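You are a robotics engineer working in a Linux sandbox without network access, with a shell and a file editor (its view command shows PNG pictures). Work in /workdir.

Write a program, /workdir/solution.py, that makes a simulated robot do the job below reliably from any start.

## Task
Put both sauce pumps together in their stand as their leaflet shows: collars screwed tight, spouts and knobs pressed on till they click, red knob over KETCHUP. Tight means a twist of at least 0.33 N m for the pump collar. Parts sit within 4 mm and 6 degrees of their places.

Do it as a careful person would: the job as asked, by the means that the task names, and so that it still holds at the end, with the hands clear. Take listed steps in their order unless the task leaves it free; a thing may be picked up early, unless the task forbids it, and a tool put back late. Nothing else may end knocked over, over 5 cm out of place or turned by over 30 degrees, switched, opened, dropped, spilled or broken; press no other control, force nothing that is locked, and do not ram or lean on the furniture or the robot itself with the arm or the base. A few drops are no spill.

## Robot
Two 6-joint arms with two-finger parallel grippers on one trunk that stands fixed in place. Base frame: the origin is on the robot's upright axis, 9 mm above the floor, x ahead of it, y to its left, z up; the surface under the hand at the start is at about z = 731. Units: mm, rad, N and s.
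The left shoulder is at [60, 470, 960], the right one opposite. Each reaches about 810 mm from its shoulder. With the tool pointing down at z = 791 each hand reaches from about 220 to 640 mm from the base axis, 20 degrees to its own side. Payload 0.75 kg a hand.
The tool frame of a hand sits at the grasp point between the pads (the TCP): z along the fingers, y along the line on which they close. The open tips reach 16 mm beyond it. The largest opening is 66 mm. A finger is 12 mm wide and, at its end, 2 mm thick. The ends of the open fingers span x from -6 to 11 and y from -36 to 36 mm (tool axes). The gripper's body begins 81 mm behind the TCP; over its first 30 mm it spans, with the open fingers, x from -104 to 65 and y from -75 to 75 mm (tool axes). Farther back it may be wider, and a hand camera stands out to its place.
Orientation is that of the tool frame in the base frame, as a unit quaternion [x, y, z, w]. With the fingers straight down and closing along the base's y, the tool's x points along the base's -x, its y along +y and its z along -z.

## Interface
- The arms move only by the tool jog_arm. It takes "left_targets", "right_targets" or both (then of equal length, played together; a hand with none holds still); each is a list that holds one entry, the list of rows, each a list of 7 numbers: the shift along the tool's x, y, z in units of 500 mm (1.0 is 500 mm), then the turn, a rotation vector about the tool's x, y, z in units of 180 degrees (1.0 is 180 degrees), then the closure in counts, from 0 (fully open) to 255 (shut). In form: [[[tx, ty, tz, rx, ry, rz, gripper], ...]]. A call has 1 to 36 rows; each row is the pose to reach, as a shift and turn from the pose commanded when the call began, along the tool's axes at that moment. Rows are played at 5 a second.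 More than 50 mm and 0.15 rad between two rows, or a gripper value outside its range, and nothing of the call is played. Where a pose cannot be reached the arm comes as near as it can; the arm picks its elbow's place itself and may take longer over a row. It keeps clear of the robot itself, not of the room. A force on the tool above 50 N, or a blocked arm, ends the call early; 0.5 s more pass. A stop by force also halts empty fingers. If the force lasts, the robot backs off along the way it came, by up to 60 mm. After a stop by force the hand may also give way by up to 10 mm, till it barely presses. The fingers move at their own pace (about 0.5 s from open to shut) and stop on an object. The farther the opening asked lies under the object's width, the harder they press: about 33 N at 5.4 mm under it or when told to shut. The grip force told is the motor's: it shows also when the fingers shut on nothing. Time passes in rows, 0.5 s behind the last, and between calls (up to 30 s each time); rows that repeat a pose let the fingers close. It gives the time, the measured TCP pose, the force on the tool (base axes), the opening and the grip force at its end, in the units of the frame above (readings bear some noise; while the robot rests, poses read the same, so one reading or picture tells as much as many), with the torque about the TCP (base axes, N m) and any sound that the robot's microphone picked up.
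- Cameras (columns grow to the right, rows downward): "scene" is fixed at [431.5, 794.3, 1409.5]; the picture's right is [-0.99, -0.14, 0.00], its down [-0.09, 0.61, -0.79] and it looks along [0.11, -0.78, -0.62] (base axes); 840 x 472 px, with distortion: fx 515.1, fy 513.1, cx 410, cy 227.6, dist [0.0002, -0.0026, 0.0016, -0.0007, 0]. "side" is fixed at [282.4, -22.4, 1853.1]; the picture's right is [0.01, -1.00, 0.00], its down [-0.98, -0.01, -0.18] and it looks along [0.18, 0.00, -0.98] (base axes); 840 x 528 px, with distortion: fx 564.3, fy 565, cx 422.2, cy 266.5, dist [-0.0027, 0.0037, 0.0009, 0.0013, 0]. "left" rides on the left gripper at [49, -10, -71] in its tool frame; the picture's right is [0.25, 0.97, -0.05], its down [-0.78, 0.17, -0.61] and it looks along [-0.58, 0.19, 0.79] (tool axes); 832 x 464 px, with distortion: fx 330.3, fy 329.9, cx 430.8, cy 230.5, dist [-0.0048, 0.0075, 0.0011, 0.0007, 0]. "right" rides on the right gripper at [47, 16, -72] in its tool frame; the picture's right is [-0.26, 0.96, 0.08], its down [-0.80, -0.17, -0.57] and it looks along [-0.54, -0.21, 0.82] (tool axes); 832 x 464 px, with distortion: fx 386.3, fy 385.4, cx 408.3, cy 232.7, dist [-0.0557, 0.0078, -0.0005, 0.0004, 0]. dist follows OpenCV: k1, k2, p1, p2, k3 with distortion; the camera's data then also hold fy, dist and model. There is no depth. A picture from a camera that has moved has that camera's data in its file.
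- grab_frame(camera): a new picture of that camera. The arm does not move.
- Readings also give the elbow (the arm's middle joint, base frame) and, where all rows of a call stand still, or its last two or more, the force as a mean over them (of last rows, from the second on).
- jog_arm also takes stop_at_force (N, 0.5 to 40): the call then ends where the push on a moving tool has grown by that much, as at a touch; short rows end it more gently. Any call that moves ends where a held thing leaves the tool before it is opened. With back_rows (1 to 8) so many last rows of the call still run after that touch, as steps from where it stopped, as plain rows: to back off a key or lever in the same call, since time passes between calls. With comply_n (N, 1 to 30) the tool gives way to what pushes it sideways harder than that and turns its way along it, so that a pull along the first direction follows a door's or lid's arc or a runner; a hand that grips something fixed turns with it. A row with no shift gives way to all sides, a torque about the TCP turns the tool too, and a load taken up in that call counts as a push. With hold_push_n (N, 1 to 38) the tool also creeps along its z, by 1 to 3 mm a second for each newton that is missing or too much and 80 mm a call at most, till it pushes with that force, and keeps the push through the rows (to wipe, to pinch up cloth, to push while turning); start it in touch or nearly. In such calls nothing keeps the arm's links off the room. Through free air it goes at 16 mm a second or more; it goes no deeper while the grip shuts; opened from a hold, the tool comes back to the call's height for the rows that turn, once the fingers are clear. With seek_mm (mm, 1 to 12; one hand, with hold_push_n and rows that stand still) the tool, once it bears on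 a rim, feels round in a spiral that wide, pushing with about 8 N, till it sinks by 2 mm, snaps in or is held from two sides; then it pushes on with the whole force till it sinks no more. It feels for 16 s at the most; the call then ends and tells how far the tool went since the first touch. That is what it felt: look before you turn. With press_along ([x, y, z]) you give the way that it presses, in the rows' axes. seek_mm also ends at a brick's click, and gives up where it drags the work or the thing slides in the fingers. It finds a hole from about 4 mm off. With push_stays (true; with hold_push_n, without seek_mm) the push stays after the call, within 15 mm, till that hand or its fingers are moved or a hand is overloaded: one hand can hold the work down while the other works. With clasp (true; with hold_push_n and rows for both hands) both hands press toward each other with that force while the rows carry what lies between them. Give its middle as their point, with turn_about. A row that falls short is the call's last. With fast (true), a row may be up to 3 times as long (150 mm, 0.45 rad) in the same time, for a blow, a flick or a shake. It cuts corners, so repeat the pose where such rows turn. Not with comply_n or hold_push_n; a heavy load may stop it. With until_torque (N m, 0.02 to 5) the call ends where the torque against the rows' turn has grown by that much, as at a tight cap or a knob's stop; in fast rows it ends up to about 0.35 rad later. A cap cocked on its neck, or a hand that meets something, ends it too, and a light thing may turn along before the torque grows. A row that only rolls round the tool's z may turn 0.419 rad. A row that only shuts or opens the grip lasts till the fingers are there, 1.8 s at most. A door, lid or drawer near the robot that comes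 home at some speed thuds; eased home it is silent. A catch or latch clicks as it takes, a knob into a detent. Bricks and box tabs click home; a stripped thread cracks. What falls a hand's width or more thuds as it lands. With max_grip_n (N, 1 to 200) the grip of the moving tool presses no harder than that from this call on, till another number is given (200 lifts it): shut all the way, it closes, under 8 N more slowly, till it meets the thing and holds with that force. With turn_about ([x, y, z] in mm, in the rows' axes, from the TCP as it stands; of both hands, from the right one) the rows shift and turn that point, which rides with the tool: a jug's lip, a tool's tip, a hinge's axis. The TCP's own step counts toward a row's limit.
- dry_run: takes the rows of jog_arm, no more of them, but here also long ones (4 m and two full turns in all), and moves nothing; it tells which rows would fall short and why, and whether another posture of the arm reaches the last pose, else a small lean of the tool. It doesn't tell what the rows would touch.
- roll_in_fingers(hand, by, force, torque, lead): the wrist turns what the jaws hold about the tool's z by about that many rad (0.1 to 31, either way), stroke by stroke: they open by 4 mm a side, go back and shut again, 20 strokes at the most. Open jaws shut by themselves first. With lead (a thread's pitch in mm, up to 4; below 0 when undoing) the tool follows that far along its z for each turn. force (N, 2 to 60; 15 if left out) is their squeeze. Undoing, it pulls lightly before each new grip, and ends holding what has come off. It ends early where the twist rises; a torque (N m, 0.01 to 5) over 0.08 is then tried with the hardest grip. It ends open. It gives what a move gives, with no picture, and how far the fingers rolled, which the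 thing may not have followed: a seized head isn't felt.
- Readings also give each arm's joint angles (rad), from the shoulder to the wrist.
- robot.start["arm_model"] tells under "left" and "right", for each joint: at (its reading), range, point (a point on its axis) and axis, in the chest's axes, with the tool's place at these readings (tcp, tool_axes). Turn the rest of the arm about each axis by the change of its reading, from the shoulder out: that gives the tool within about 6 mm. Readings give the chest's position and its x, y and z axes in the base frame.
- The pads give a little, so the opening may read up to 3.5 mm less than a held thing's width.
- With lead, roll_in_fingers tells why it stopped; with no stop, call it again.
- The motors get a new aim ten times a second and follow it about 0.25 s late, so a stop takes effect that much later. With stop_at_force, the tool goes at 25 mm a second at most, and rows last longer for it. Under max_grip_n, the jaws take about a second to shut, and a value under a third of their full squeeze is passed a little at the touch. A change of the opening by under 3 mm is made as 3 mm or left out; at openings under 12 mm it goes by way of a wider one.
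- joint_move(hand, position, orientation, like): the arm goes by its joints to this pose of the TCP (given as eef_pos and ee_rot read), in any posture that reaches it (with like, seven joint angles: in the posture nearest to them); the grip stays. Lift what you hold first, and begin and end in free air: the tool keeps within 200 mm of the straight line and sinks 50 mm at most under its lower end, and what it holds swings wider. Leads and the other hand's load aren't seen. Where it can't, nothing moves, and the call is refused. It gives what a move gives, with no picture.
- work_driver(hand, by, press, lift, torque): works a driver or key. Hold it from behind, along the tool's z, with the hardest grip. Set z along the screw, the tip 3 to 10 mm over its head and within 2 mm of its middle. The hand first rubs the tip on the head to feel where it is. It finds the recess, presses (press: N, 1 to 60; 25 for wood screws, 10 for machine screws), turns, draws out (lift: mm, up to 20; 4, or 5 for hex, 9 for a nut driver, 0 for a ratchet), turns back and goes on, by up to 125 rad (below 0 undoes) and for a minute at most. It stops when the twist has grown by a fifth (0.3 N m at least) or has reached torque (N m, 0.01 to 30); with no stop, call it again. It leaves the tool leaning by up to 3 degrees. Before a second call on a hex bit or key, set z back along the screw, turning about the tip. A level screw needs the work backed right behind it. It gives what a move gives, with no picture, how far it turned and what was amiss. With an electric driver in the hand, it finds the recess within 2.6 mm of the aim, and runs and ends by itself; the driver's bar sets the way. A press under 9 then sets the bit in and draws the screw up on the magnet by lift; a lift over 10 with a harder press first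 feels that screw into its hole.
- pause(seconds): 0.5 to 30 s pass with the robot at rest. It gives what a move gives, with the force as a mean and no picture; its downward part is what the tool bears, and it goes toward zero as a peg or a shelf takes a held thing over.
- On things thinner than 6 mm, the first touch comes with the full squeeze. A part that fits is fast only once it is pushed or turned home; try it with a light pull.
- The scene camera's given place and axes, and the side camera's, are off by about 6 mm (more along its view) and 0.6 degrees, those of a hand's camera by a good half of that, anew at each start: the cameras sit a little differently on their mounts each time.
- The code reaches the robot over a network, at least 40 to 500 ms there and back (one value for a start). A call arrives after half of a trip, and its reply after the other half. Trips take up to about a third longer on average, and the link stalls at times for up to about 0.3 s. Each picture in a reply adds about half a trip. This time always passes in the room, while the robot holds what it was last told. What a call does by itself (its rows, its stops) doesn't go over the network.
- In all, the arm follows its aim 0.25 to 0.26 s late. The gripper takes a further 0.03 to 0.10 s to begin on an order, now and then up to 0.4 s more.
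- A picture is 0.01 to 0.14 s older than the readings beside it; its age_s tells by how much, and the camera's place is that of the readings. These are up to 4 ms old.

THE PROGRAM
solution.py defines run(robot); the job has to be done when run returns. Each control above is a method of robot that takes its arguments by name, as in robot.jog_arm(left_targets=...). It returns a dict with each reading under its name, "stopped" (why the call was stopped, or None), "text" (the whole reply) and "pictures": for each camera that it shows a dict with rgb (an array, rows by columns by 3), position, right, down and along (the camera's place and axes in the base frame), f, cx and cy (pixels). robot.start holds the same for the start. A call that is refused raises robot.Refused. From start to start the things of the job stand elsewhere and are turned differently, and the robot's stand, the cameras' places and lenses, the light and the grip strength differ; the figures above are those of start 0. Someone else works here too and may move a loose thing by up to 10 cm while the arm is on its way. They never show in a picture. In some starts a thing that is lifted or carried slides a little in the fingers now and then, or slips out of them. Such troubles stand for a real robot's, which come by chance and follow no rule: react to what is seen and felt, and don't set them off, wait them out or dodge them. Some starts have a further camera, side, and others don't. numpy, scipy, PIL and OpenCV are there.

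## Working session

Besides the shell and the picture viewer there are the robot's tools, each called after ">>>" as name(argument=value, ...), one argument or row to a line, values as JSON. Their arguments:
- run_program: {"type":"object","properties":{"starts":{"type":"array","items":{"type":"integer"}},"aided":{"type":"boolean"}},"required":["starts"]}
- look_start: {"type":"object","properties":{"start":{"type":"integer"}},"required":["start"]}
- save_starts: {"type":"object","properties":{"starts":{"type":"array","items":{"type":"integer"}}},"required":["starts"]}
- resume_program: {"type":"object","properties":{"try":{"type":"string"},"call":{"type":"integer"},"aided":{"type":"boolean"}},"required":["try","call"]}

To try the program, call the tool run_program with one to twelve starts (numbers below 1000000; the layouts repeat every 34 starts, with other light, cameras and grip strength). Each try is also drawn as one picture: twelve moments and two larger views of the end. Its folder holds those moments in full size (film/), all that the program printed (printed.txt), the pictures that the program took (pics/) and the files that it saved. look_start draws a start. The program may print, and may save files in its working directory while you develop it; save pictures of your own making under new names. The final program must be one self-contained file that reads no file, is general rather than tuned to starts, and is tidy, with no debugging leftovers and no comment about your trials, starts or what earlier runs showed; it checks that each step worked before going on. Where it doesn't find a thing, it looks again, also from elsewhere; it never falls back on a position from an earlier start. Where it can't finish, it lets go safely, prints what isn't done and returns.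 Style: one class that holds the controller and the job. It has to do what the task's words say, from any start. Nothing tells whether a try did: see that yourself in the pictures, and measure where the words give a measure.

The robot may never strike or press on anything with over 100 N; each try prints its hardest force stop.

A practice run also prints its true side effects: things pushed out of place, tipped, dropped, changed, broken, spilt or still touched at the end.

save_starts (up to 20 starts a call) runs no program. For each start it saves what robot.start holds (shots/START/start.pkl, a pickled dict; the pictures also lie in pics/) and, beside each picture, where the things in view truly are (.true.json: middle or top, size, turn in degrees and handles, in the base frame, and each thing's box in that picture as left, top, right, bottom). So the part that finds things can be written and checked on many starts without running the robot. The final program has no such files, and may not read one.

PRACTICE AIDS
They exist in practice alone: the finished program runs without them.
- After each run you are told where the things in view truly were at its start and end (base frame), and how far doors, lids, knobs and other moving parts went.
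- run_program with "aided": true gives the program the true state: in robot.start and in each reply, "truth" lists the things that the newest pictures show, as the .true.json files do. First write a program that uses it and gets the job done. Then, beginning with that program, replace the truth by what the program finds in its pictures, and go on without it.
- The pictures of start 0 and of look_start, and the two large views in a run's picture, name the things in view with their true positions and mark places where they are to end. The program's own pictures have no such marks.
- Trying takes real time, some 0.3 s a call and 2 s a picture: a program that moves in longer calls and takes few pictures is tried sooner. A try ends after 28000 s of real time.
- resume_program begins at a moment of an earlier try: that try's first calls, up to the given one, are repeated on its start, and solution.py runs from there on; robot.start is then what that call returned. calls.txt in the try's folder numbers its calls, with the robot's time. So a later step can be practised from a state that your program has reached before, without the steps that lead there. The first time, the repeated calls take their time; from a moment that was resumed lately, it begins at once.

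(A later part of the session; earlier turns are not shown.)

```bash
cd /workdir && cat code/h_job.py code/z_end.py
```

```text
    # ---------------------------------------------------------------------------------------------- finding

    def find_stand(self, pictures):
        """Places the stand by the pictures, then each camera by the stand."""
        tops = []
        for picture in pictures.values():
            view, C = develop(self.net, picture), camera_pose(picture)
            rays = rays_through(view, *np.nonzero((view.labels == L.rim) | (view.labels == L.well))) @ C[:3, :3].T
            points = C[:3, 3] + rays * (830 - C[2, 3]) / rays[:, 2:]
            tops.append(points[self.random.random(len(rays)) < (norm(points - C[:3, 3]) / view.focal / 2) ** 2])
        tops = np.concatenate(tops)
        tops = tops[norm(tops[:, :2]) < 900]
        if len(tops) < 50:
            return False
        self.mat.T = pose(at=np.median(tops, 0) - 80 * Z)
        return any([self.take_in({name: pictures[name]}) for name in sorted(pictures, reverse=True)])

    def look_round(self, arm):
        """Takes views of a hand's side of the table."""
        for x, y in ((-170, 70), (10, 190), (-160, 300), (-20, 380)):
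            if self.watch(arm, apply(self.mat.T, (x, y * SIDE[arm.hand], 30)), rise=65, nearest=280):
                self.look(arm.hand)

    def survey(self):
        """Finds the stand and all the parts."""
        if not self.find_stand(self.robot.start["pictures"]):
            raise RuntimeError("the stand is not to be seen")
        for arm in self.arms:
            self.look_round(arm)
        for kind in sorted(KINDS.values(), key=lambda kind: -kind.shape.radius):
            for _ in kind.bays:
                self.find(self.add_part(kind, np.zeros(6)), self.views)
        self.ketchup = max((1, -1), key=lambda side: self.redness(self.stand, L.ketchup, side))
        self.surveyed = True

    def seek(self, part):
        """Looks for a part that is not where it was: first round that place, then all over the table."""
        place = self.pose_of(part)[:3, 3]
        arms, part.known, self.views = sorted(self.arms, key=lambda arm: norm(place - arm.shoulder)), False, []
        self.look(*(name for name in self.cameras if name not in HANDS))
        if self.watch(arms[0], place, rise=65, nearest=300):
            self.look(arms[0].hand)
        for arm in arms + [None]:
            if self.find(part, self.views) > .45 or not arm:
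                return
            self.look_round(arm)

    def shows(self, part):
        return part.fit is None or part.fit > SHOWS

    # --------------------------------------------------------------------------------------------- handling

    def approach(self, arm, part, holds, number):
        """Brings the fingers round a part for one of its grips, by what the hand's camera sees; gives the tool's pose."""
        kind, grip, opening = part.kind, self.grips_of(holds)[number], holds.openings[[number]]
        planned = self.holds(arm, part, self.pose_of(part)[None], grip[None], opening, 35)[1][0, 0]
        arm.opening, arm.release, arm.grasp = opening[0] * self.scale, opening, holds.widths[number] * self.scale
        self.make_room(arm, self.reach(arm, planned[None], np.zeros(6))[0])
        self.travel(arm, self.reach(arm, backed(planned, 45), np.zeros(6))[0])
        for back in (16, 0):
            if part.bay is None:
                self.lay(part, 1 + back / 8)
            else:
                self.stir(part)
            self.look(arm.hand)
            tool = nearest_like(kind, self.pose_of(part), planned @ inverse(grip), self.scale) @ grip
            part.known = self.shows(part) or part.bay is not None
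            if not part.known or span(tool, planned, 50) > 9:
                raise RuntimeError(f"the {kind.name} has moved")
            if not self.close_in(arm, backed(tool, back), 1.3 + back / 12):
                raise RuntimeError(f"the way to the {kind.name} is blocked")
        return tool

    def pick(self, arm, part, number):
        """Takes a part with one of its grips and lifts it."""
        tool = self.approach(arm, part, part.kind.holds, number)
        slip = gap(np.eye(4), inverse(self.pose_of(arm.tool)) @ tool) * [0, 1, 0, 1, 0, 1]
        self.open_to(arm, 0)
        arm.held, part.parent = part, arm.tool
        part.T = nudged(np.eye(4), slip) @ inverse(self.grips_of(part.kind.holds)[number])
        self.loosen(part, (2, 5, 2, 1.5, .7, 1.5))
        self.check_grip(arm)
        self.glide(arm, shifted(tool, 35 * Z))
        self.check_held(arm, arm.hand)

    def grips_well(self, arm):
        return max(arm.grasp - 5, .6) < arm.width < arm.grasp + 3

    def check_grip(self, arm):
        if not self.grips_well(arm):
            raise RuntimeError(f"the {arm.held.kind.name} is not in the grip")

    def check_held(self, arm, *cameras):
        self.check_grip(arm)
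        self.look(*cameras)

    def let_go(self, arm, parent):
        """Opens the hand and draws it back."""
        part, arm.held = arm.held, None
        self.hang(part, parent, (3, 3, 3, 2, 2, 2))
        self.open_to(arm, arm.release[0] * self.scale)
        self.glide(arm, backed(self.pose_of(arm.tool), 42))

    def carry(self, arm, places, height):
        """Takes the held part to so many mm over the best of some places; gives its pose there and the arm's postures."""
        part = arm.held
        costs, tools = self.holds(arm, part, places, inverse(part.T)[None], arm.release, height, lenient=True)
        if not np.isfinite(costs.min()):
            raise RuntimeError(f"the {part.kind.name} sits badly in the hand")
        tool = tools[costs.argmin(), 0]
        postures = self.reach(arm, shifted(tool, np.outer([height, height / 2, 0], Z)), np.zeros(6))[0]
        self.make_room(arm, postures)
        self.travel(arm, postures[0])
        return tool @ part.T, postures

    def set_down(self, arm, spots):
        part = arm.held
        spot = self.carry(arm, spots, 30)[0]
        self.loosen(part, (1.5, 3, 1.5, 1, .7, 1), .7)
        self.check_held(arm, arm.hand)
        self.close_in(arm, nearest_like(part.kind, spot, self.pose_of(part), self.scale) @ inverse(part.T), 2, 6)
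        self.let_go(arm, self.mat)
        self.look(arm.hand)
        part.known = self.shows(part)
        self.lay(part, 1)

    def recover(self):
        """After trouble, draws the hands out of tight places and gives up what they no longer hold."""
        for arm in self.arms:
            part, here = arm.held, self.pose_of(arm.tool)
            if part and not self.grips_well(arm):
                self.let_go(arm, self.mat)
                part.T, part.known = shifted(part.T, -part.T[2, 3] * Z), False
            elif self.room(here[None], self.load(arm), self.obstacles(), 10).min() < 8:
                self.glide(arm, shifted(here, 20 * Z) if part else backed(here, 35))

    # ------------------------------------------------------------------------------------------- assembling

    def host_of(self, kind, bay):
        return self.seated.get((kind.host, bay), self.stand)

    def seat_of(self, kind, bay, height=0):
        """The pose of a part on its way in, so many mm over its seat.

        High up, a collar goes by the top of the plunger. The grate leans, to leave room for a finger at the stand's wall.
        """
        T = self.in_world(self.host_of(kind, bay), pose(at=kind.seat * [1, bay, 1] + kind.mouth * Z))
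        T = pose(aligning(T[:3, 2], self.mat.T[:3, 2]) @ T[:3, :3], T[:3, 3])
        aside = np.zeros(3)
        if kind.name == "collar":
            top = self.in_world(self.seated["plunger", bay], pose(at=73 * Z))
            aside = (inverse(T) @ top)[:3, 3] * [1, 1, 0] * np.interp(height, [24, 34], [0, 1])
        T = T @ pose(at=aside + (height - kind.mouth) * self.scale * Z)
        return T @ swung(np.eye(4), about(Y, -20 * DEG), -21.5 * self.scale * X) if kind.name == "grate" else T

    def stir(self, frame):
        """Allows for the play of a seated part and of those that it sits in."""
        while frame is not self.mat:
            rocking = .1 * (frame is not self.stand)
            self.P[frame.slot, frame.slot] += np.diag(np.r_[np.array([rocking, rocking, .5]) * DEG, .5, .5, rocking] ** 2)
            frame = frame.parent

    def insert(self, arm, bay):
        """Lines the held part up over its seat, with both hands' cameras on it, and lowers it in."""
        part, kind = arm.held, arm.held.kind

        def tool_at(height):
            return nearest_like(kind, self.seat_of(kind, bay, height), planned @ part.T, self.scale) @ inverse(part.T)

        def miss(height):
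            return gap(self.pose_of(part), tool_at(height) @ part.T)

        place, postures = self.carry(arm, self.seat_of(kind, bay, kind.drop)[None], kind.mouth - kind.drop + 14)
        planned, clicks = place @ inverse(part.T), self.clicks
        cameras = [arm.hand] + [arm.other.hand] * self.watch(arm.other, self.seat_of(kind, bay, kind.mouth)[:3, 3],
                                                             postures, 30 if bay else 55)
        self.stir(self.host_of(kind, bay))
        self.loosen(part, (1.5, 3, 1.5, 1, .7, 1), .7)
        self.check_held(arm, *cameras)
        for mouth in (kind.mouth - 23, 22.3) if kind.name == "collar" else (kind.mouth,):
            for _ in range(3):
                for _ in range(3):
                    self.close_in(arm, tool_at(mouth + 4), 1)
                    self.check_held(arm, *cameras)
                    if norm(miss(mouth + 4)[3:5]) < 1.2:
                        break
                entered = max(mouth - 7, kind.drop)
                self.glide(arm, tool_at(entered), 3)
                if miss(entered)[5] < -3.5:
                    self.wiggle(arm, tool_at(entered))
                if miss(entered)[5] > -4.5:
                    break
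                self.loosen(part, (2, 5, 2, 1.5, .7, 1.5), .5)
            else:
                raise RuntimeError(f"the {kind.name} does not go in")
        self.close_in(arm, tool_at(kind.drop), 2, 7)
        if kind.pushes:
            self.press(arm, tool_at(kind.drop), (7, 12, 17) if kind.name == "plunger" else (4, 8))
        self.let_go(arm, self.host_of(kind, bay))
        part.T = pose(at=kind.seat * [1, bay, 1] + kind.drop * Z * (kind.name == "collar" or bool(kind.pushes)))
        part.snapped = self.clicks > clicks
        self.loosen(part, (1.5, 1.5, 2, 1, 1, 3))
        self.stir(part.parent)
        self.look(*cameras)
        return self.settle(part, bay)

    def settle(self, part, bay):
        """Takes a part to be put in if it lies at its seat."""
        kind, host = part.kind, self.host_of(part.kind, bay)
        seat = pose(at=kind.seat * [1, bay, 1])
        T = nearest_like(kind, self.in_frame(host, self.pose_of(part)), seat)
        part.T, part.parent, part.bay, self.seated[kind.name, bay] = T, host, bay, part
        return gap(seat, T) / ([DEG] * 3 + [1] * 3), part.fit

    def press(self, arm, home, forces):
        """Pushes the tool down, harder and harder, until a click is heard or it has got to a pose."""
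        def height():
            return (self.pose_of(arm.tool) - home)[2, 3]

        clicks = self.clicks
        for force in forces:
            if self.clicks == clicks and height() > 0:
                self.glide(arm, shifted(home, height() * Z), push=-force * Z)
        self.glide(arm, shifted(home, height() * Z), push=0 * Z)

    def push_home(self, part):
        """Presses a push fit that has been put in until it is home: a plunger on its spring, the others with a click."""
        kind, pushes, clicks = part.kind, part.kind.pushes, self.clicks
        if part.T[2, 3] - kind.seat[2] < 2 if kind.name == "plunger" else part.snapped:
            return
        costs = [self.holds(arm, part, self.pose_of(part)[None], self.grips_of(pushes), pushes.openings, 35)[0][0]
                 + pushes.costs for arm in self.arms]
        if not np.isfinite(np.min(costs)):
            raise RuntimeError(f"the {kind.name} cannot be reached")
        hand, number = np.unravel_index(np.argmin(costs), np.shape(costs))
        arm = self.arms[hand]
        tool = self.approach(arm, part, pushes, number)
        arm.opening = 0
        self.press(arm, shifted(tool, (kind.seat[2] - part.T[2, 3] - 8) * Z), (8, 16, 23, 29, 34, 38))
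        arm.opening, part.snapped = arm.release[0] * self.scale, self.clicks > clicks
        self.glide(arm, backed(self.pose_of(arm.tool), 42))
        self.loosen(part, (1.5, 1.5, 1, .7, .7, 3))
        self.stir(part.parent)
        self.look(arm.hand)
        return self.settle(part, part.bay), part.snapped

    def widest_swing(self, collar):
        """The arm, the grip and the first and last azimuth of the widest swing round a collar's axis."""
        axis, found = pose(at=self.seat_of(collar.kind, collar.bay, 4)[:3, 3]), []
        for arm, (tips, *_) in itertools.product(self.arms, grips((0, 0, 15), 0, tilts=range(20, 91, 5), beyond=10, play=0)):
            grip = stretched(tips, self.scale) @ pose(at=-TIPS)
            azimuths = np.arctan2(*(axis[:3, 3] - arm.shoulder)[1::-1]) + np.arange(70, -71, -4) * DEG
            tools = axis @ pose(about(Z, azimuths)) @ grip
            q, margin = self.reach(arm, tools, BENT)
            room = self.room(shifted(tools, -4 * Z), hand_balls(58 * self.scale), self.obstacles(collar), 9).min(0)
            ends = np.flatnonzero(np.diff(np.r_[False, (margin > .02) & (q[:, 4] > .2) & (room > 2), False]))
            found += [(b - a + q[a:b, 4].min(), Record(arm=arm, grip=grip, first=azimuths[a], last=azimuths[b - 1]))
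                      for a, b in ends.reshape(-1, 2) if b - a > 4]
        if not found:
            raise RuntimeError("the collar cannot be reached")
        return max(found, key=lambda swing: swing[0])[1]

    def screw(self, collar):
        """Turns a collar down, stroke by stroke, until it is tight.

        It is run down with so light a grip that the fingers slide at the thread's end, before the stand would turn along.
        When a stroke meets resistance, the full grip turns it by small steps and the twist is read after each.
        """
        swing, pivot = self.widest_swing(collar), self.pose_of(collar)[:3, 3]
        arm, lowest = swing.arm, self.seat_of(collar.kind, collar.bay)[2, 3]

        def tool_at(azimuth):
            return pose(about(Z, azimuth), pivot) @ swing.grip

        def sweep(start, end, squeeze=0):
            arm.opening, arm.squeeze = 0 if squeeze else 58 * self.scale, squeeze or FULL_SQUEEZE
            self.drive(arm, self.trace(arm, tool_at(start + (end - start) * eased(abs(end - start) / .115))),
                       -2 * Z if squeeze else None)
            self.robot.say("sweep", round((end - start) / DEG), squeeze, arm.moment[2], arm.force, arm.width, gap(tool_at(end), self.pose_of(arm.tool))[2:] / ([DEG] + [1] * 3))
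            return arm.moment[2]

        def wrench(start):
            twists = []
            while len(twists) < (10 if max(twists, default=0) > .22 else 3) and max(twists, default=0) < TIGHT:
                twists.append(sweep(start, start - 2.5 * DEG, FULL_SQUEEZE))
                start -= 2.5 * DEG
            return start, max(twists)

        arm.opening, turned, first, last = 58 * self.scale, 0, swing.first, swing.last
        self.make_room(arm, self.reach(arm, tool_at(np.linspace(first, last, 5)), BENT)[0])
        self.travel(arm, self.reach(arm, backed(tool_at(first), 30), BENT)[0])
        self.look(arm.hand)
        pivot = self.pose_of(collar)[:3, 3]
        self.close_in(arm, tool_at(first), 1.3)
        middle = np.clip(np.arctan2(*(pivot - arm.shoulder)[1::-1]), last + 15 * DEG, first - 10 * DEG)
        while turned < 9 * np.pi:
            twist, azimuth, turned = sweep(first, last, 12), last, turned + first - last
            pivot[2] = max(pivot[2] - (first - last) * PITCH / (2 * np.pi), lowest)
            if turned > 4.5 * np.pi and twist + norm(gap(tool_at(last), self.pose_of(arm.tool))[3:5]) / 30 > .19:
                sweep(last, middle + 10 * DEG)
                azimuth, twist = wrench(middle + 10 * DEG)
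                if twist > .42:
                    break
            if turned + first - last > 4.5 * np.pi:
                first, last = min(first, middle + 36 * DEG), max(last, middle - 30 * DEG)
            sweep(azimuth, first)
        arm.opening, arm.squeeze, collar.T = 58 * self.scale, FULL_SQUEEZE, pose(at=collar.kind.seat)
        self.glide(arm, backed(self.pose_of(arm.tool), 42))
        self.loosen(self.stand, (0, 0, 2, 3, 3, 0), .5)
        self.stir(collar)
        self.loosen(collar, (1.5, 1.5, 0, .7, .7, 3))
        self.look(arm.hand)
        return collar.T[:3, 3]

    def choose(self, kind, bay):
        """The loose part that goes into a bay: the nearest, or the knob in the colour of the bay's label."""
        parts = [part for part in self.parts if part.kind is kind and part.bay is None]
        for part in parts:
            if not part.known:
                self.seek(part)
        parts = [part for part in parts if part.known]
        if not parts:
            raise RuntimeError(f"no {kind.name} is to be seen")
        if kind.name == "knob":
            return max(parts, key=lambda part: part.red * (1 if bay == self.ketchup else -1))
        return max(parts, key=lambda part: part.T[1, 3] * bay)

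    def advance(self, kind, bay, attempt):
        """One step toward seating a part, from whatever the hands hold."""
        for arm in self.arms:
            if arm.held:
                return self.insert(arm, bay) if attempt % 2 else self.set_down(arm, self.spots(arm.held))
        part = self.choose(kind, bay)
        plan = self.plan(part, self.seat_of(kind, bay, kind.drop), 4 + 2 * attempt)
        if not np.isfinite(plan.cost):
            part.known = False
            raise RuntimeError(f"the {kind.name} cannot be reached")
        self.pick(plan.arm, part, plan.grip)
        return self.insert(plan.arm, bay) if plan.spot is None else self.set_down(plan.arm, plan.spot[None])

    def put_in(self, kind, bay):
        for attempt in range(8):
            try:
                self.recover()
                self.advance(kind, bay, attempt)
            except (RuntimeError, self.robot.Refused) as trouble:
                print(f"{kind.name}: {trouble}"[:90])
            if (kind.name, bay) in self.seated:
                return
        raise RuntimeError(f"a {kind.name} could not be put in")

    def run(self):
        if not self.surveyed:
            self.survey()
        for kind in KINDS.values():
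            for bay in sorted(kind.bays, key=lambda bay: bay * self.mat.T[1, 3]):
                if (kind.name, bay) not in self.seated:
                    self.put_in(kind, bay)
                    if kind.name == "collar":
                        self.screw(self.seated[kind.name, bay])
                    if kind.pushes:
                        self.push_home(self.seated[kind.name, bay])
        for arm in self.arms:
            self.park(arm)


def run(robot):
    PumpAssembly(robot).run()
```

```bash
cd /workdir && cat code/a_geom.py code/b_sight.py | cut -c1-220
```

```text
"""Puts two sauce pumps together in their stand with a two-armed robot.

A small convolutional net names the piece of a part that each pixel shows. Meshes of the parts are fitted to
these maps, which gives the poses of the parts, of what is in the hands and of the hands themselves.
Lengths are in mm, angles in rad, and poses are 4 x 4 matrices.
"""
import base64
import io
import itertools
import lzma
from types import SimpleNamespace as Record

import cv2
import numpy as np
from scipy.spatial.transform import Rotation

# ---------------------------------------------------------------------------------------------------- poses

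X, Y, Z = np.eye(3)
DEG = np.pi / 180


def norm(v):
    return np.linalg.norm(v, axis=-1)


def unit(v):
    return np.asarray(v, float) / (norm(v)[..., None] + 1e-12)


def turn(vector):
    """Rotation matrices from rotation vectors."""
    vector = np.array(vector, float)
    return Rotation.from_rotvec(vector.reshape(-1, 3)).as_matrix().reshape(vector.shape + (3,))


def turn_vector(R):
    """Rotation vectors from rotation matrices or poses."""
    return Rotation.from_matrix(R[..., :3, :3].reshape(-1, 3, 3).copy()).as_rotvec().reshape(R.shape[:-2] + (3,))


def skew(v):
    return np.array([[0, -v[2], v[1]], [v[2], 0, -v[0]], [-v[1], v[0], 0]])


def about(axis, angle):
    """Rotation matrices about a unit axis."""
    K, angle = skew(axis), np.asarray(angle, float)[..., None, None]
    return np.eye(3) + np.sin(angle) * K + (1 - np.cos(angle)) * (K @ K)


def angle_between(a, b):
    return np.arccos(np.clip((unit(a) * unit(b)).sum(-1), -1, 1))


def aligning(a, b):
    """The shortest rotation that takes direction a to direction b."""
    return turn(unit(np.cross(a, b) + 1e-7 * Y) * angle_between(a, b))


def pose(R=np.eye(3), at=(0, 0, 0)):
    T = np.zeros(np.broadcast_shapes(np.shape(R)[:-2], np.shape(at)[:-1]) + (4, 4))
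    T[..., :3, :3], T[..., :3, 3], T[..., 3, 3] = R, at, 1
    return T


def inverse(T):
    R = np.swapaxes(T[..., :3, :3], -1, -2)
    return pose(R, -(R @ T[..., :3, 3:])[..., 0])


def apply(T, points):
    """Points taken through a pose or a stack of poses."""
    points = np.asarray(points, float)
    moved = points @ np.swapaxes(T[..., :3, :3], -1, -2)
    return moved + (T[..., None, :3, 3] if points.ndim > 1 else T[..., :3, 3])


def shifted(T, by):
    return pose(at=by) @ T


def swung(T, R, pivot):
    return pose(R, pivot - R @ pivot) @ T


def scaled(T, scale):
    return T * [scale, scale, scale, 1]


def stretched(T, scale):
    return pose(T[..., :3, :3], T[..., :3, 3] * scale)


def nudged(T, step):
    """The pose turned about its own origin by step[:3] and shifted by step[3:]."""
    return pose(turn(step[..., :3]) @ T[..., :3, :3], T[..., :3, 3] + step[..., 3:])


def gap(A, B):
    """The step that nudges A to B."""
    R = B[..., :3, :3] @ np.swapaxes(A[..., :3, :3], -1, -2)
    return np.concatenate([turn_vector(R), B[..., :3, 3] - A[..., :3, 3]], -1)


def span(A, B, lever=200):
    """How far apart two poses are, with the turn counted at a lever."""
    step = gap(A, B)
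    return np.maximum(lever * norm(step[..., :3]), norm(step[..., 3:]))


def heading(T):
    """The turn about z that comes nearest to a rotation."""
    return np.arctan2(T[..., 1, 0] - T[..., 0, 1], T[..., 0, 0] + T[..., 1, 1])


# --------------------------------------------------------------------------------------------------- shapes

LABELS = ("room mat holder robot rim wall well tray ketchup mustard pan pan_in grate grate_side jar jar_in lid "
          "lid_under neck neck_in socket socket_in barrel flange bore ball spring spring_end rod piston collar "
          "collar_top collar_in knob knob_top stem tube hub plug").split()
L = Record(**{name: number for number, name in enumerate(LABELS)})


def loft(rings, labels):
    """Vertices, faces and face labels of the skin over a row of closed rings."""
    rings = np.asarray(rings, float)
    count, n, _ = rings.shape
    a = np.arange((count - 1) * n)
    b = a - a % n + (a + 1) % n
    faces = np.r_[np.c_[a, b, b + n], np.c_[a, b + n, a + n]]
    return rings.reshape(-1, 3), faces, np.tile(np.repeat(np.broadcast_to(labels, count - 1), n), 2)


def lathe(profile, labels, at=(0, 0), half=(0, 0), n=28):
    """A profile of (radius, z) swept round a rectangle of the given half sizes; radius None is its middle."""
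    angle = (np.arange(n) + .5) * 2 * np.pi / n
    out = np.c_[np.cos(angle), np.sin(angle)] / (np.cos(np.pi / n) if half[0] else np.sinc(1 / n) ** 2)
    rings = [np.c_[(0 * out if r is None else np.sign(out) * half + out * r) + at, np.full(n, z)] for r, z in profile]
    return loft(rings, labels)


def box(x0, x1, y0, y1, z0, z1, labels):
    return lathe([(None, z0), (0, z0), (0, z1), (None, z1)], labels, ((x0 + x1) / 2, (y0 + y1) / 2),
                 ((x1 - x0) / 2, (y1 - y0) / 2), 4)


def pipe(path, radius, label, n=14):
    """A closed pipe along a path of (x, z)."""
    path = np.insert(np.array(path, float), 1, 0, axis=1)
    along = unit(np.diff(path, axis=0))
    across = np.cross(Y, unit(np.r_[along[:1], along[1:] + along[:-1], along[-1:]]))
    angle = np.arange(n)[:, None] * 2 * np.pi / n
    rings = path[:, None] + radius * (across[:, None] * np.cos(angle) + Y * np.sin(angle))
    return loft(np.r_[0 * rings[:1] + path[0], rings, 0 * rings[:1] + path[-1]], label)


def mesh(*pieces):
    """Joins pieces and lists the edges that may show as an outline or as a border between two labels."""
    sizes = [len(piece[0]) for piece in pieces]
    starts = np.cumsum([0] + sizes[:-1])
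    V = np.concatenate([piece[0] for piece in pieces])
    _, first, same = np.unique(np.c_[V.round(3), np.repeat(starts, sizes)], True, True, axis=0)
    F = first[same.ravel()][np.concatenate([piece[1] + start for piece, start in zip(pieces, starts)])]
    N = np.cross(V[F[:, 1]] - V[F[:, 0]], V[F[:, 2]] - V[F[:, 0]])
    real = norm(N) > 1e-6
    F, N, labels = F[real], unit(N[real]), np.concatenate([piece[2] for piece in pieces])[real]
    ends = np.sort(np.r_[F[:, :2], F[:, 1:], F[:, ::2]], axis=1)
    key = ends @ [len(V), 1]
    one, other = np.unique(key, True)[1], len(key) - 1 - np.unique(key[::-1], True)[1]
    E = np.c_[ends[one], one % len(F), other % len(F)]
    border = (labels[E[:, 2]] != labels[E[:, 3]]) | (one == other)
    keep = border | ((N[E[:, 2]] * N[E[:, 3]]).sum(1) < .99999)
    middle = (V.min(0) + V.max(0)) / 2
    return Record(V=V, F=F, N=N, D=(N * V[F[:, 0]]).sum(1), labels=labels, E=E[keep], border=border[keep],
                  middle=middle, radius=norm(V - middle).max())


def stand_pieces():
    def ring(x, y0, y1, z):
        return [(x, max(y0, y1), z), (-x, max(y0, y1), z), (-x, min(y0, y1), z), (x, min(y0, y1), z)]

    pieces = [lathe([(0, 8.1), (0, 84.2)], L.wall, half=(59.4, 111.8), n=4), box(-124.6, 59.4, -111.8, 111.8, 0, 8.1, L.wall),
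              lathe([(0, 8.1), (0, 11.5), (-2.9, 11.5), (-2.9, 8.2), (None, 8.2)], [L.wall] * 2 + [L.tray] * 2,
                    (TRAY_X, 0), (31.6, 107), 4)]
    for side, label in ((1, L.ketchup), (-1, L.mustard)):
        y = side * BAY_Y
        rings = [ring(59.4, 0, side * 111.8, 84.2), ring(52.3, y - 47.2, y + 47.2, 84.2),
                 ring(52.3, y - 47.2, y + 47.2, 8.2), ring(0, y, y, 8.2)]
        pieces += [loft(rings, [L.rim, L.well, L.well]), box(-59.9, -59.4, y - 40.1, y + 40.1, 45.5, 75.9, label)]
    return pieces


def finger_pieces():
    """The finger on the tool's +y side, with its pad at y = 0."""
    def ring(points, y):
        x, z = np.array(points).T
        y = np.interp(z, [-64, -39.5, 16.7], y)
        return np.c_[x, y, z + .109 * y]

    edge = [(-1.8, 16.7), (8.3, 16.7), (18.9, -38.8), (25.5, -45.7), (26.5, -47.6), (29.3, -54.9), (28.3, -59.9),
            (23.1, -63.8), (-19, -61.7), (-25.1, -58.4), (-27.8, -52.2), (-25.3, -46.8), (-21.9, -39.8)]
    window = [(1.8, -1.4), (1.9, -1.4), (10.1, -43.6), (14.5, -48.2), (18.3, -52.3), (18.9, -53.2), (18.8, -54.7),
              (17.6, -55.9), (-18, -55.5), (-19.1, -55.3), (-18.4, -54.4), (-16.5, -49.7), (-13.7, -44.3)]
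    pad, back = [8.9, 5.65, .16], [24.6, 24.65, 1.15]
    rings = [ring(window, back), ring(window, pad), ring(edge, pad), ring(edge, back), ring(window, back)]
    return [loft(rings, L.robot), box(-19.5, 19, 8.1, 25.7, -75.3, -61, L.robot)]


def holder_pieces(x, y, outer, inner, height):
    return [lathe([(outer, 0), (outer, height), (inner, height), (inner, 0)], L.holder, (x, y), n=20)]


TRAY_X, BAY_Y, NECK_X, SOCKET_X = -93.2, 54, 18.1, -29.9
HOLDERS = [(x, side * y, outer, inner, height) for side in (1, -1) for x, y, outer, inner, height in (
    (-19.7, 175.2, 18, 15, 24), (-19.7, 240.3, 14.4, 11.5, 13.6), (-19.7, 305.3, 6.7, 0, 13.6),
    (-11.6, 375.5, 11, 5.7, 13.9), (-81.8, 325.4, 7.3, 4.7, 5))]
PIECES = {
    "mat": [lathe([(0, -8.2), (0, -1.5), (-1.5, 0), (None, 0)], L.mat, (-19.9, 0), (159.9, 410.2), 4)],
    "stand": stand_pieces(),
    **{f"holder{number}": holder_pieces(*holder) for number, holder in enumerate(HOLDERS)},
    "pan": [lathe([(None, 0), (3.5, 0), (4.5, 1), (5, 13.4), (4.4, 14), (2.2, 14), (2, 3), (None, 3)],
                  [L.pan] * 5 + [L.pan_in] * 2, half=(21.5, 95), n=16)],
    "grate": [box(-21.5, 21.5, -94.5, 94.5, 13.5, 16, [L.grate_side, L.grate_side, L.grate]),
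              box(-21.5, -19, -94.5, 94.5, 0, 13.5, L.grate_side), box(19, 21.5, -94.5, 94.5, 0, 13.5, L.grate_side)],
    "jar": [lathe([(None, 0), (5.6, 0), (6.6, 1), (7, 91.4), (6.4, 92), (4.6, 92), (4.2, 3), (None, 3)],
                  [L.jar] * 5 + [L.jar_in] * 2, half=(43, 38), n=20)],
    "lid": [box(-52, 52, -47, 47, 6, 8.1, [L.lid_under, L.lid, L.lid]),
            lathe([(-2, 6), (-2, 0), (0, 0), (0, 6)], L.lid_under, half=(45.5, 40.5), n=4),
            lathe([(18, 8.1), (18, 12.8), (18.9, 13.8), (18.9, 22.5), (18.2, 24.6), (14.3, 24.6), (14.3, 8.2),
                   (None, 8.2)], [L.neck] * 5 + [L.neck_in] * 2, (NECK_X, 0)),
            lathe([(10.4, 8.1), (10.4, 22.5), (6, 22.5), (6, 8.2), (None, 8.2)], [L.socket] * 2 + [L.socket_in] * 2,
                  (SOCKET_X, 0), n=20)],
    "barrel": [lathe([(None, 0), (11.5, 0), (13.7, 3), (13.7, 85), (17.5, 85), (17.5, 95), (12, 95), (12, 6), (None, 6)],
                     [L.barrel] * 3 + [L.flange] * 3 + [L.bore] * 2)],
    "ball": [lathe([(8.06 * np.sin(a), 8 - 8.06 * np.cos(a)) for a in np.linspace(0, np.pi, 11)], L.ball, n=20)],
    "spring": [lathe([(None, .5), (9.7, .5), (9.7, 49.5), (None, 49.5)], [L.spring_end, L.spring, L.spring_end], n=20)],
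    "plunger": [lathe([(None, 0), (7.8, 0), (10.3, 2.5), (10.3, 13), (5.9, 13), (5.9, 71.5), (4.5, 73), (None, 73)],
                      [L.piston] * 4 + [L.rod] * 3, n=20)],
    "collar": [lathe([(20.5, 0), (23.9, 0), (24.4, 3), (24.4, 23), (22.1, 26.5), (6.8, 26.5), (6.8, 23), (20.5, 23),
                      (20.5, 0)], [L.collar] * 4 + [L.collar_top] + [L.collar_in] * 3)],
    "knob": [lathe([(None, 0), (13.9, 0), (13.9, 14), (21, 15), (21, 27), (18.1, 30), (None, 30)],
                   [L.stem] * 2 + [L.knob] * 2 + [L.knob_top] * 2)],
    "spout": [lathe([(None, 0), (3.5, 0), (4.6, 1.5), (4.6, 14.3), (8.5, 14.3), (8.5, 33), (None, 33)],
                    [L.plug] * 3 + [L.hub] * 3, n=20),
              pipe([(0, 33), (0, 42.3), (-.6, 46.7), (-2.5, 49.8), (-5.7, 51.7), (-10, 52.3), (-50.6, 52.3), (-55, 51.6),
                    (-58.5, 49.6), (-60.9, 46.4), (-62.2, 42), (-63.4, 33.7)], 4.65, L.tube)],
    "finger": finger_pieces(),
    "leaflets": [box(0, 2, -470, 470, 0, 305, L.room)],
}
MESHES = {name: mesh(*pieces) for name, pieces in PIECES.items()}


def facing(shape, M):
    return shape.N @ np.linalg.solve(M[:3, :3], -M[:3, 3]) > shape.D


def cast(items, rays):
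    """Depth, label and item number of what each ray (x, y, 1) hits first; an item is (mesh, pose in the camera)."""
    depth, label, owner = np.full(len(rays), 1e4), np.zeros(len(rays), int), np.full(len(rays), -1)
    directions, rays = unit(rays), rays.astype("f")
    for number, (shape, M) in enumerate(items):
        middle = apply(M, shape.middle)
        outside = middle @ middle - shape.radius ** 2 * 1.1
        near = np.flatnonzero(directions @ middle > (np.sqrt(outside) if outside > 0 else -1e9))
        if not len(near):
            continue
        front = facing(shape, M)
        if not front.any():
            continue
        corners = apply(M, shape.V)[shape.F[front]]
        planes = np.cross(corners, corners[:, [1, 2, 0]])
        planes = (planes / ((planes[:, 0] * corners[:, 2]).sum(1)[:, None, None] - 1e-9)).astype("f")
        a, b, c = (rays[near] @ planes[:, k].T for k in range(3))
        closeness = (a + b + c) * (np.minimum(np.minimum(a, b), c) >= 0)
        face = closeness.argmax(1)
        distance = 1 / np.maximum(closeness[np.arange(len(near)), face], 1e-5)
        hit = distance < depth[near]
        depth[near[hit]], label[near[hit]], owner[near[hit]] = distance[hit], shape.labels[front][face[hit]], number
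    return depth, label, owner


def outline(items, focal, spacing=5, which=None):
    """Visible points on the borders between labels, every few pixels, with the labels inside and outside."""
    found = [np.zeros((0, 6))]
    for number in range(len(items)) if which is None else which:
        shape, M = items[number]
        a, b = facing(shape, M)[shape.E[:, 2:].T]
        A, B = apply(M, shape.V)[shape.E[(a != b) | (a & shape.border), :2].T]
        ahead = np.maximum(A[:, 2], B[:, 2]) > 15
        if not ahead.any():
            continue
        A, B = A[ahead], B[ahead]
        cut = A + (B - A) * (15 - A[:, 2:]) / (B[:, 2:] - A[:, 2:] + 1e-9)
        A, B = np.where(A[:, 2:] < 15, cut, A), np.where(B[:, 2:] < 15, cut, B)
        run = B[:, :2] / B[:, 2:] - A[:, :2] / A[:, 2:]
        ends = np.r_[0, np.cumsum(norm(run) + 1e-9)]
        step = np.clip(ends[-1] / 60, 1.5 / focal, spacing / focal)
        marks = np.arange(step / 2, ends[-1], step)
        i = np.searchsorted(ends, marks) - 1
        t = ((marks - ends[i]) / np.diff(ends)[i])[:, None]
        P = A[i] + (B[i] - A[i]) * t * A[i, 2:] / (t * A[i, 2:] + (1 - t) * B[i, 2:])
        rows = np.c_[P, unit(run)[i, ::-1] * [1, -1], np.full(len(i), number)]
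        found.append(rows[(np.abs(P[:, :2] / P[:, 2:]) * focal < (450, 290)).all(1)])
    found = np.concatenate(found)
    P, normal, item = found[:, :3], found[:, 3:5], found[:, 5].astype(int)
    rays, aside = P / P[:, 2:], np.c_[normal, 0 * item] * .8 / focal
    depth, label, owner = (values.reshape(2, -1) for values in cast(items, np.r_[rays - aside, rays + aside]))
    seen = (depth.max(0) > P[:, 2] * (1 - 2.8 / focal)) & (owner == item).any(0) & (label[0] != label[1])
    flip = owner[0] != item
    normal, label = np.where(flip[:, None], -normal, normal), np.where(flip, label[::-1], label)
    return Record(P=P[seen], normal=normal[seen], item=item[seen], inside=label[0, seen], outside=label[1, seen])


# ------------------------------------------------------------------------------------------------- pictures

CHANNELS = (32, 48, 64, 64, 64)
COLOUR_MIX = np.array([[1.4, 8, 0], [1.4, -8, -8], [1.4, 0, 8]], "f")
BEYOND = 255


def load_net():
    """The net's layers as (weights, bias); the weights are stored as whole steps."""
    shapes = [(48, 32), (288, 32)]
    for a, b in zip(CHANNELS, CHANNELS[1:]):
        shapes += [(4 * a, b), (9 * b, b), (9 * b, b)]
    for a, b in zip(CHANNELS[::-1], CHANNELS[-2::-1]):
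        shapes += [(a, b), (9 * b, b)]
    data, layers = io.BytesIO(lzma.decompress(base64.b85decode("".join(WEIGHTS.split())))), []
    for rows, columns in shapes + [(32, len(LABELS))]:
        step, bias = np.frombuffer(data.read(4 * columns), "<f2").astype("f").reshape(2, -1)
        layers.append((np.frombuffer(data.read(rows * columns), "i1").reshape(rows, columns) * step, bias))
    return layers


def segment(net, rgb):
    """The label of each pixel of an upright picture."""
    layers = iter(net)

    def relu(x):
        return np.maximum(x, 0)

    def mix(x):
        weights, bias = next(layers)
        return (x.reshape(-1, len(weights)) @ weights + bias).reshape(*x.shape[:2], -1)

    def convolve(x):
        (weights, bias), (h, w, c) = next(layers), x.shape
        flat, y = np.pad(x, ((1, 2), (1, 1), (0, 0))).reshape(-1, c), np.tile(bias, (h * (w + 2), 1))
        for k, tap in enumerate(weights.reshape(9, c, -1)):
            y += flat[k // 3 * (w + 2) + k % 3:][:len(y)] @ tap
        return y.reshape(h, w + 2, -1)[:, :w]

    height, width = rgb.shape[:2]
    x = np.pad(rgb, ((0, -height % 32), (0, -width % 32), (0, 0)), "edge").astype("f")
    x = np.pad((np.sqrt(x / 255) - .62) @ COLOUR_MIX, ((1, 1), (1, 1), (0, 0)))
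    x, finer = relu(convolve(relu(mix(np.lib.stride_tricks.sliding_window_view(x, (4, 4, 3))[::2, ::2])))), []
    for _ in CHANNELS[1:]:
        finer.append(x)
        x = relu(mix(x.reshape(x.shape[0] // 2, 2, x.shape[1] // 2, -1).swapaxes(1, 2)))
        x = relu(x + convolve(relu(convolve(x))))
    while finer:
        x = relu(finer.pop() + cv2.resize(mix(relu(x)), None, fx=2, fy=2))
        x = x + convolve(x)
    return cv2.resize(mix(x), None, fx=2, fy=2).argmax(2)[:height, :width].astype("u1")


def camera_pose(picture):
    axes = np.transpose([picture["right"], picture["down"], picture["along"]])
    return pose(turn(turn_vector(axes)), picture["position"])


def develop(net, picture):
    """A view: the picture as a pinhole camera would take it, with its labels."""
    rgb, focal, cx, cy = np.ascontiguousarray(picture["rgb"], "u1"), picture["f"], picture["cx"], picture["cy"]
    real, ideal = (np.array([[focal, 0, cx], [0, fy, cy], [0, 0, 1]]) for fy in (picture.get("fy", focal), focal))
    distortion = np.array(picture.get("dist", np.zeros(5)), float)
    maps = cv2.initUndistortRectifyMap(real, distortion, None, ideal, rgb.shape[1::-1], cv2.CV_32FC1)
    rgb = cv2.remap(rgb, *maps, cv2.INTER_CUBIC, borderMode=cv2.BORDER_REPLICATE)
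    quarters = round(np.arctan2(picture["right"][2], -picture["down"][2]) / (90 * DEG))
    labels = np.rot90(segment(net, np.rot90(rgb, quarters)), -quarters)
    labels = np.pad(np.where(labels == L.mustard, L.ketchup, labels)[3:-3, 3:-3], 3, constant_values=BEYOND)
    return Record(rgb=rgb, labels=labels, focal=focal, centre=np.array([cx, cy]), camera=None)


def labels_at(view, points):
    """The labels at points (x, y) of the plane one unit before the camera."""
    column, row = np.moveaxis((points * view.focal + view.centre + .5).astype(int), -1, 0)
    return view.labels[row.clip(0, view.labels.shape[0] - 1), column.clip(0, view.labels.shape[1] - 1)]


def rays_through(view, rows, columns):
    return np.c_[(np.c_[columns, rows] - view.centre) / view.focal, np.ones(len(rows))]


def edge_offsets(view, edge, reach):
    """By how many pixels the borders in a view lie outside an outline, and how far each can be trusted."""
    steps, each = reach[:, None] * np.linspace(-1, 1, 42), np.arange(len(reach))
    points = (edge.P[:, :2] / edge.P[:, 2:])[:, None] + edge.normal[:, None] * steps[..., None] / view.focal
    found = labels_at(view, points)
    beyond = labels_at(view, points[:, 1:] + edge.normal[:, None] * 1.5 / view.focal)
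    inside = found == edge.inside[:, None]
    expected = (found[:, 1:] == edge.outside[:, None]) | (beyond == edge.outside[:, None])
    likely = expected | (np.maximum(beyond, found[:, 1:]) <= L.holder) & (edge.inside[:, None] > L.holder)
    middles = (steps[:, 1:] + steps[:, :-1]) / 2
    doubt = np.where(inside[:, :-1] & ~inside[:, 1:] & likely, np.abs(middles) + ~expected * reach[:, None] / 2, np.inf)
    best = doubt.argmin(1)
    trust = np.isfinite(doubt[each, best]) * np.where(expected[each, best], 1, .4)
    hidden = (found[:, 14:28] == BEYOND) | (found[:, 14:28] == L.robot) & (edge.inside[:, None] != L.robot)
    return middles[each, best], trust, hidden.any(1)
```

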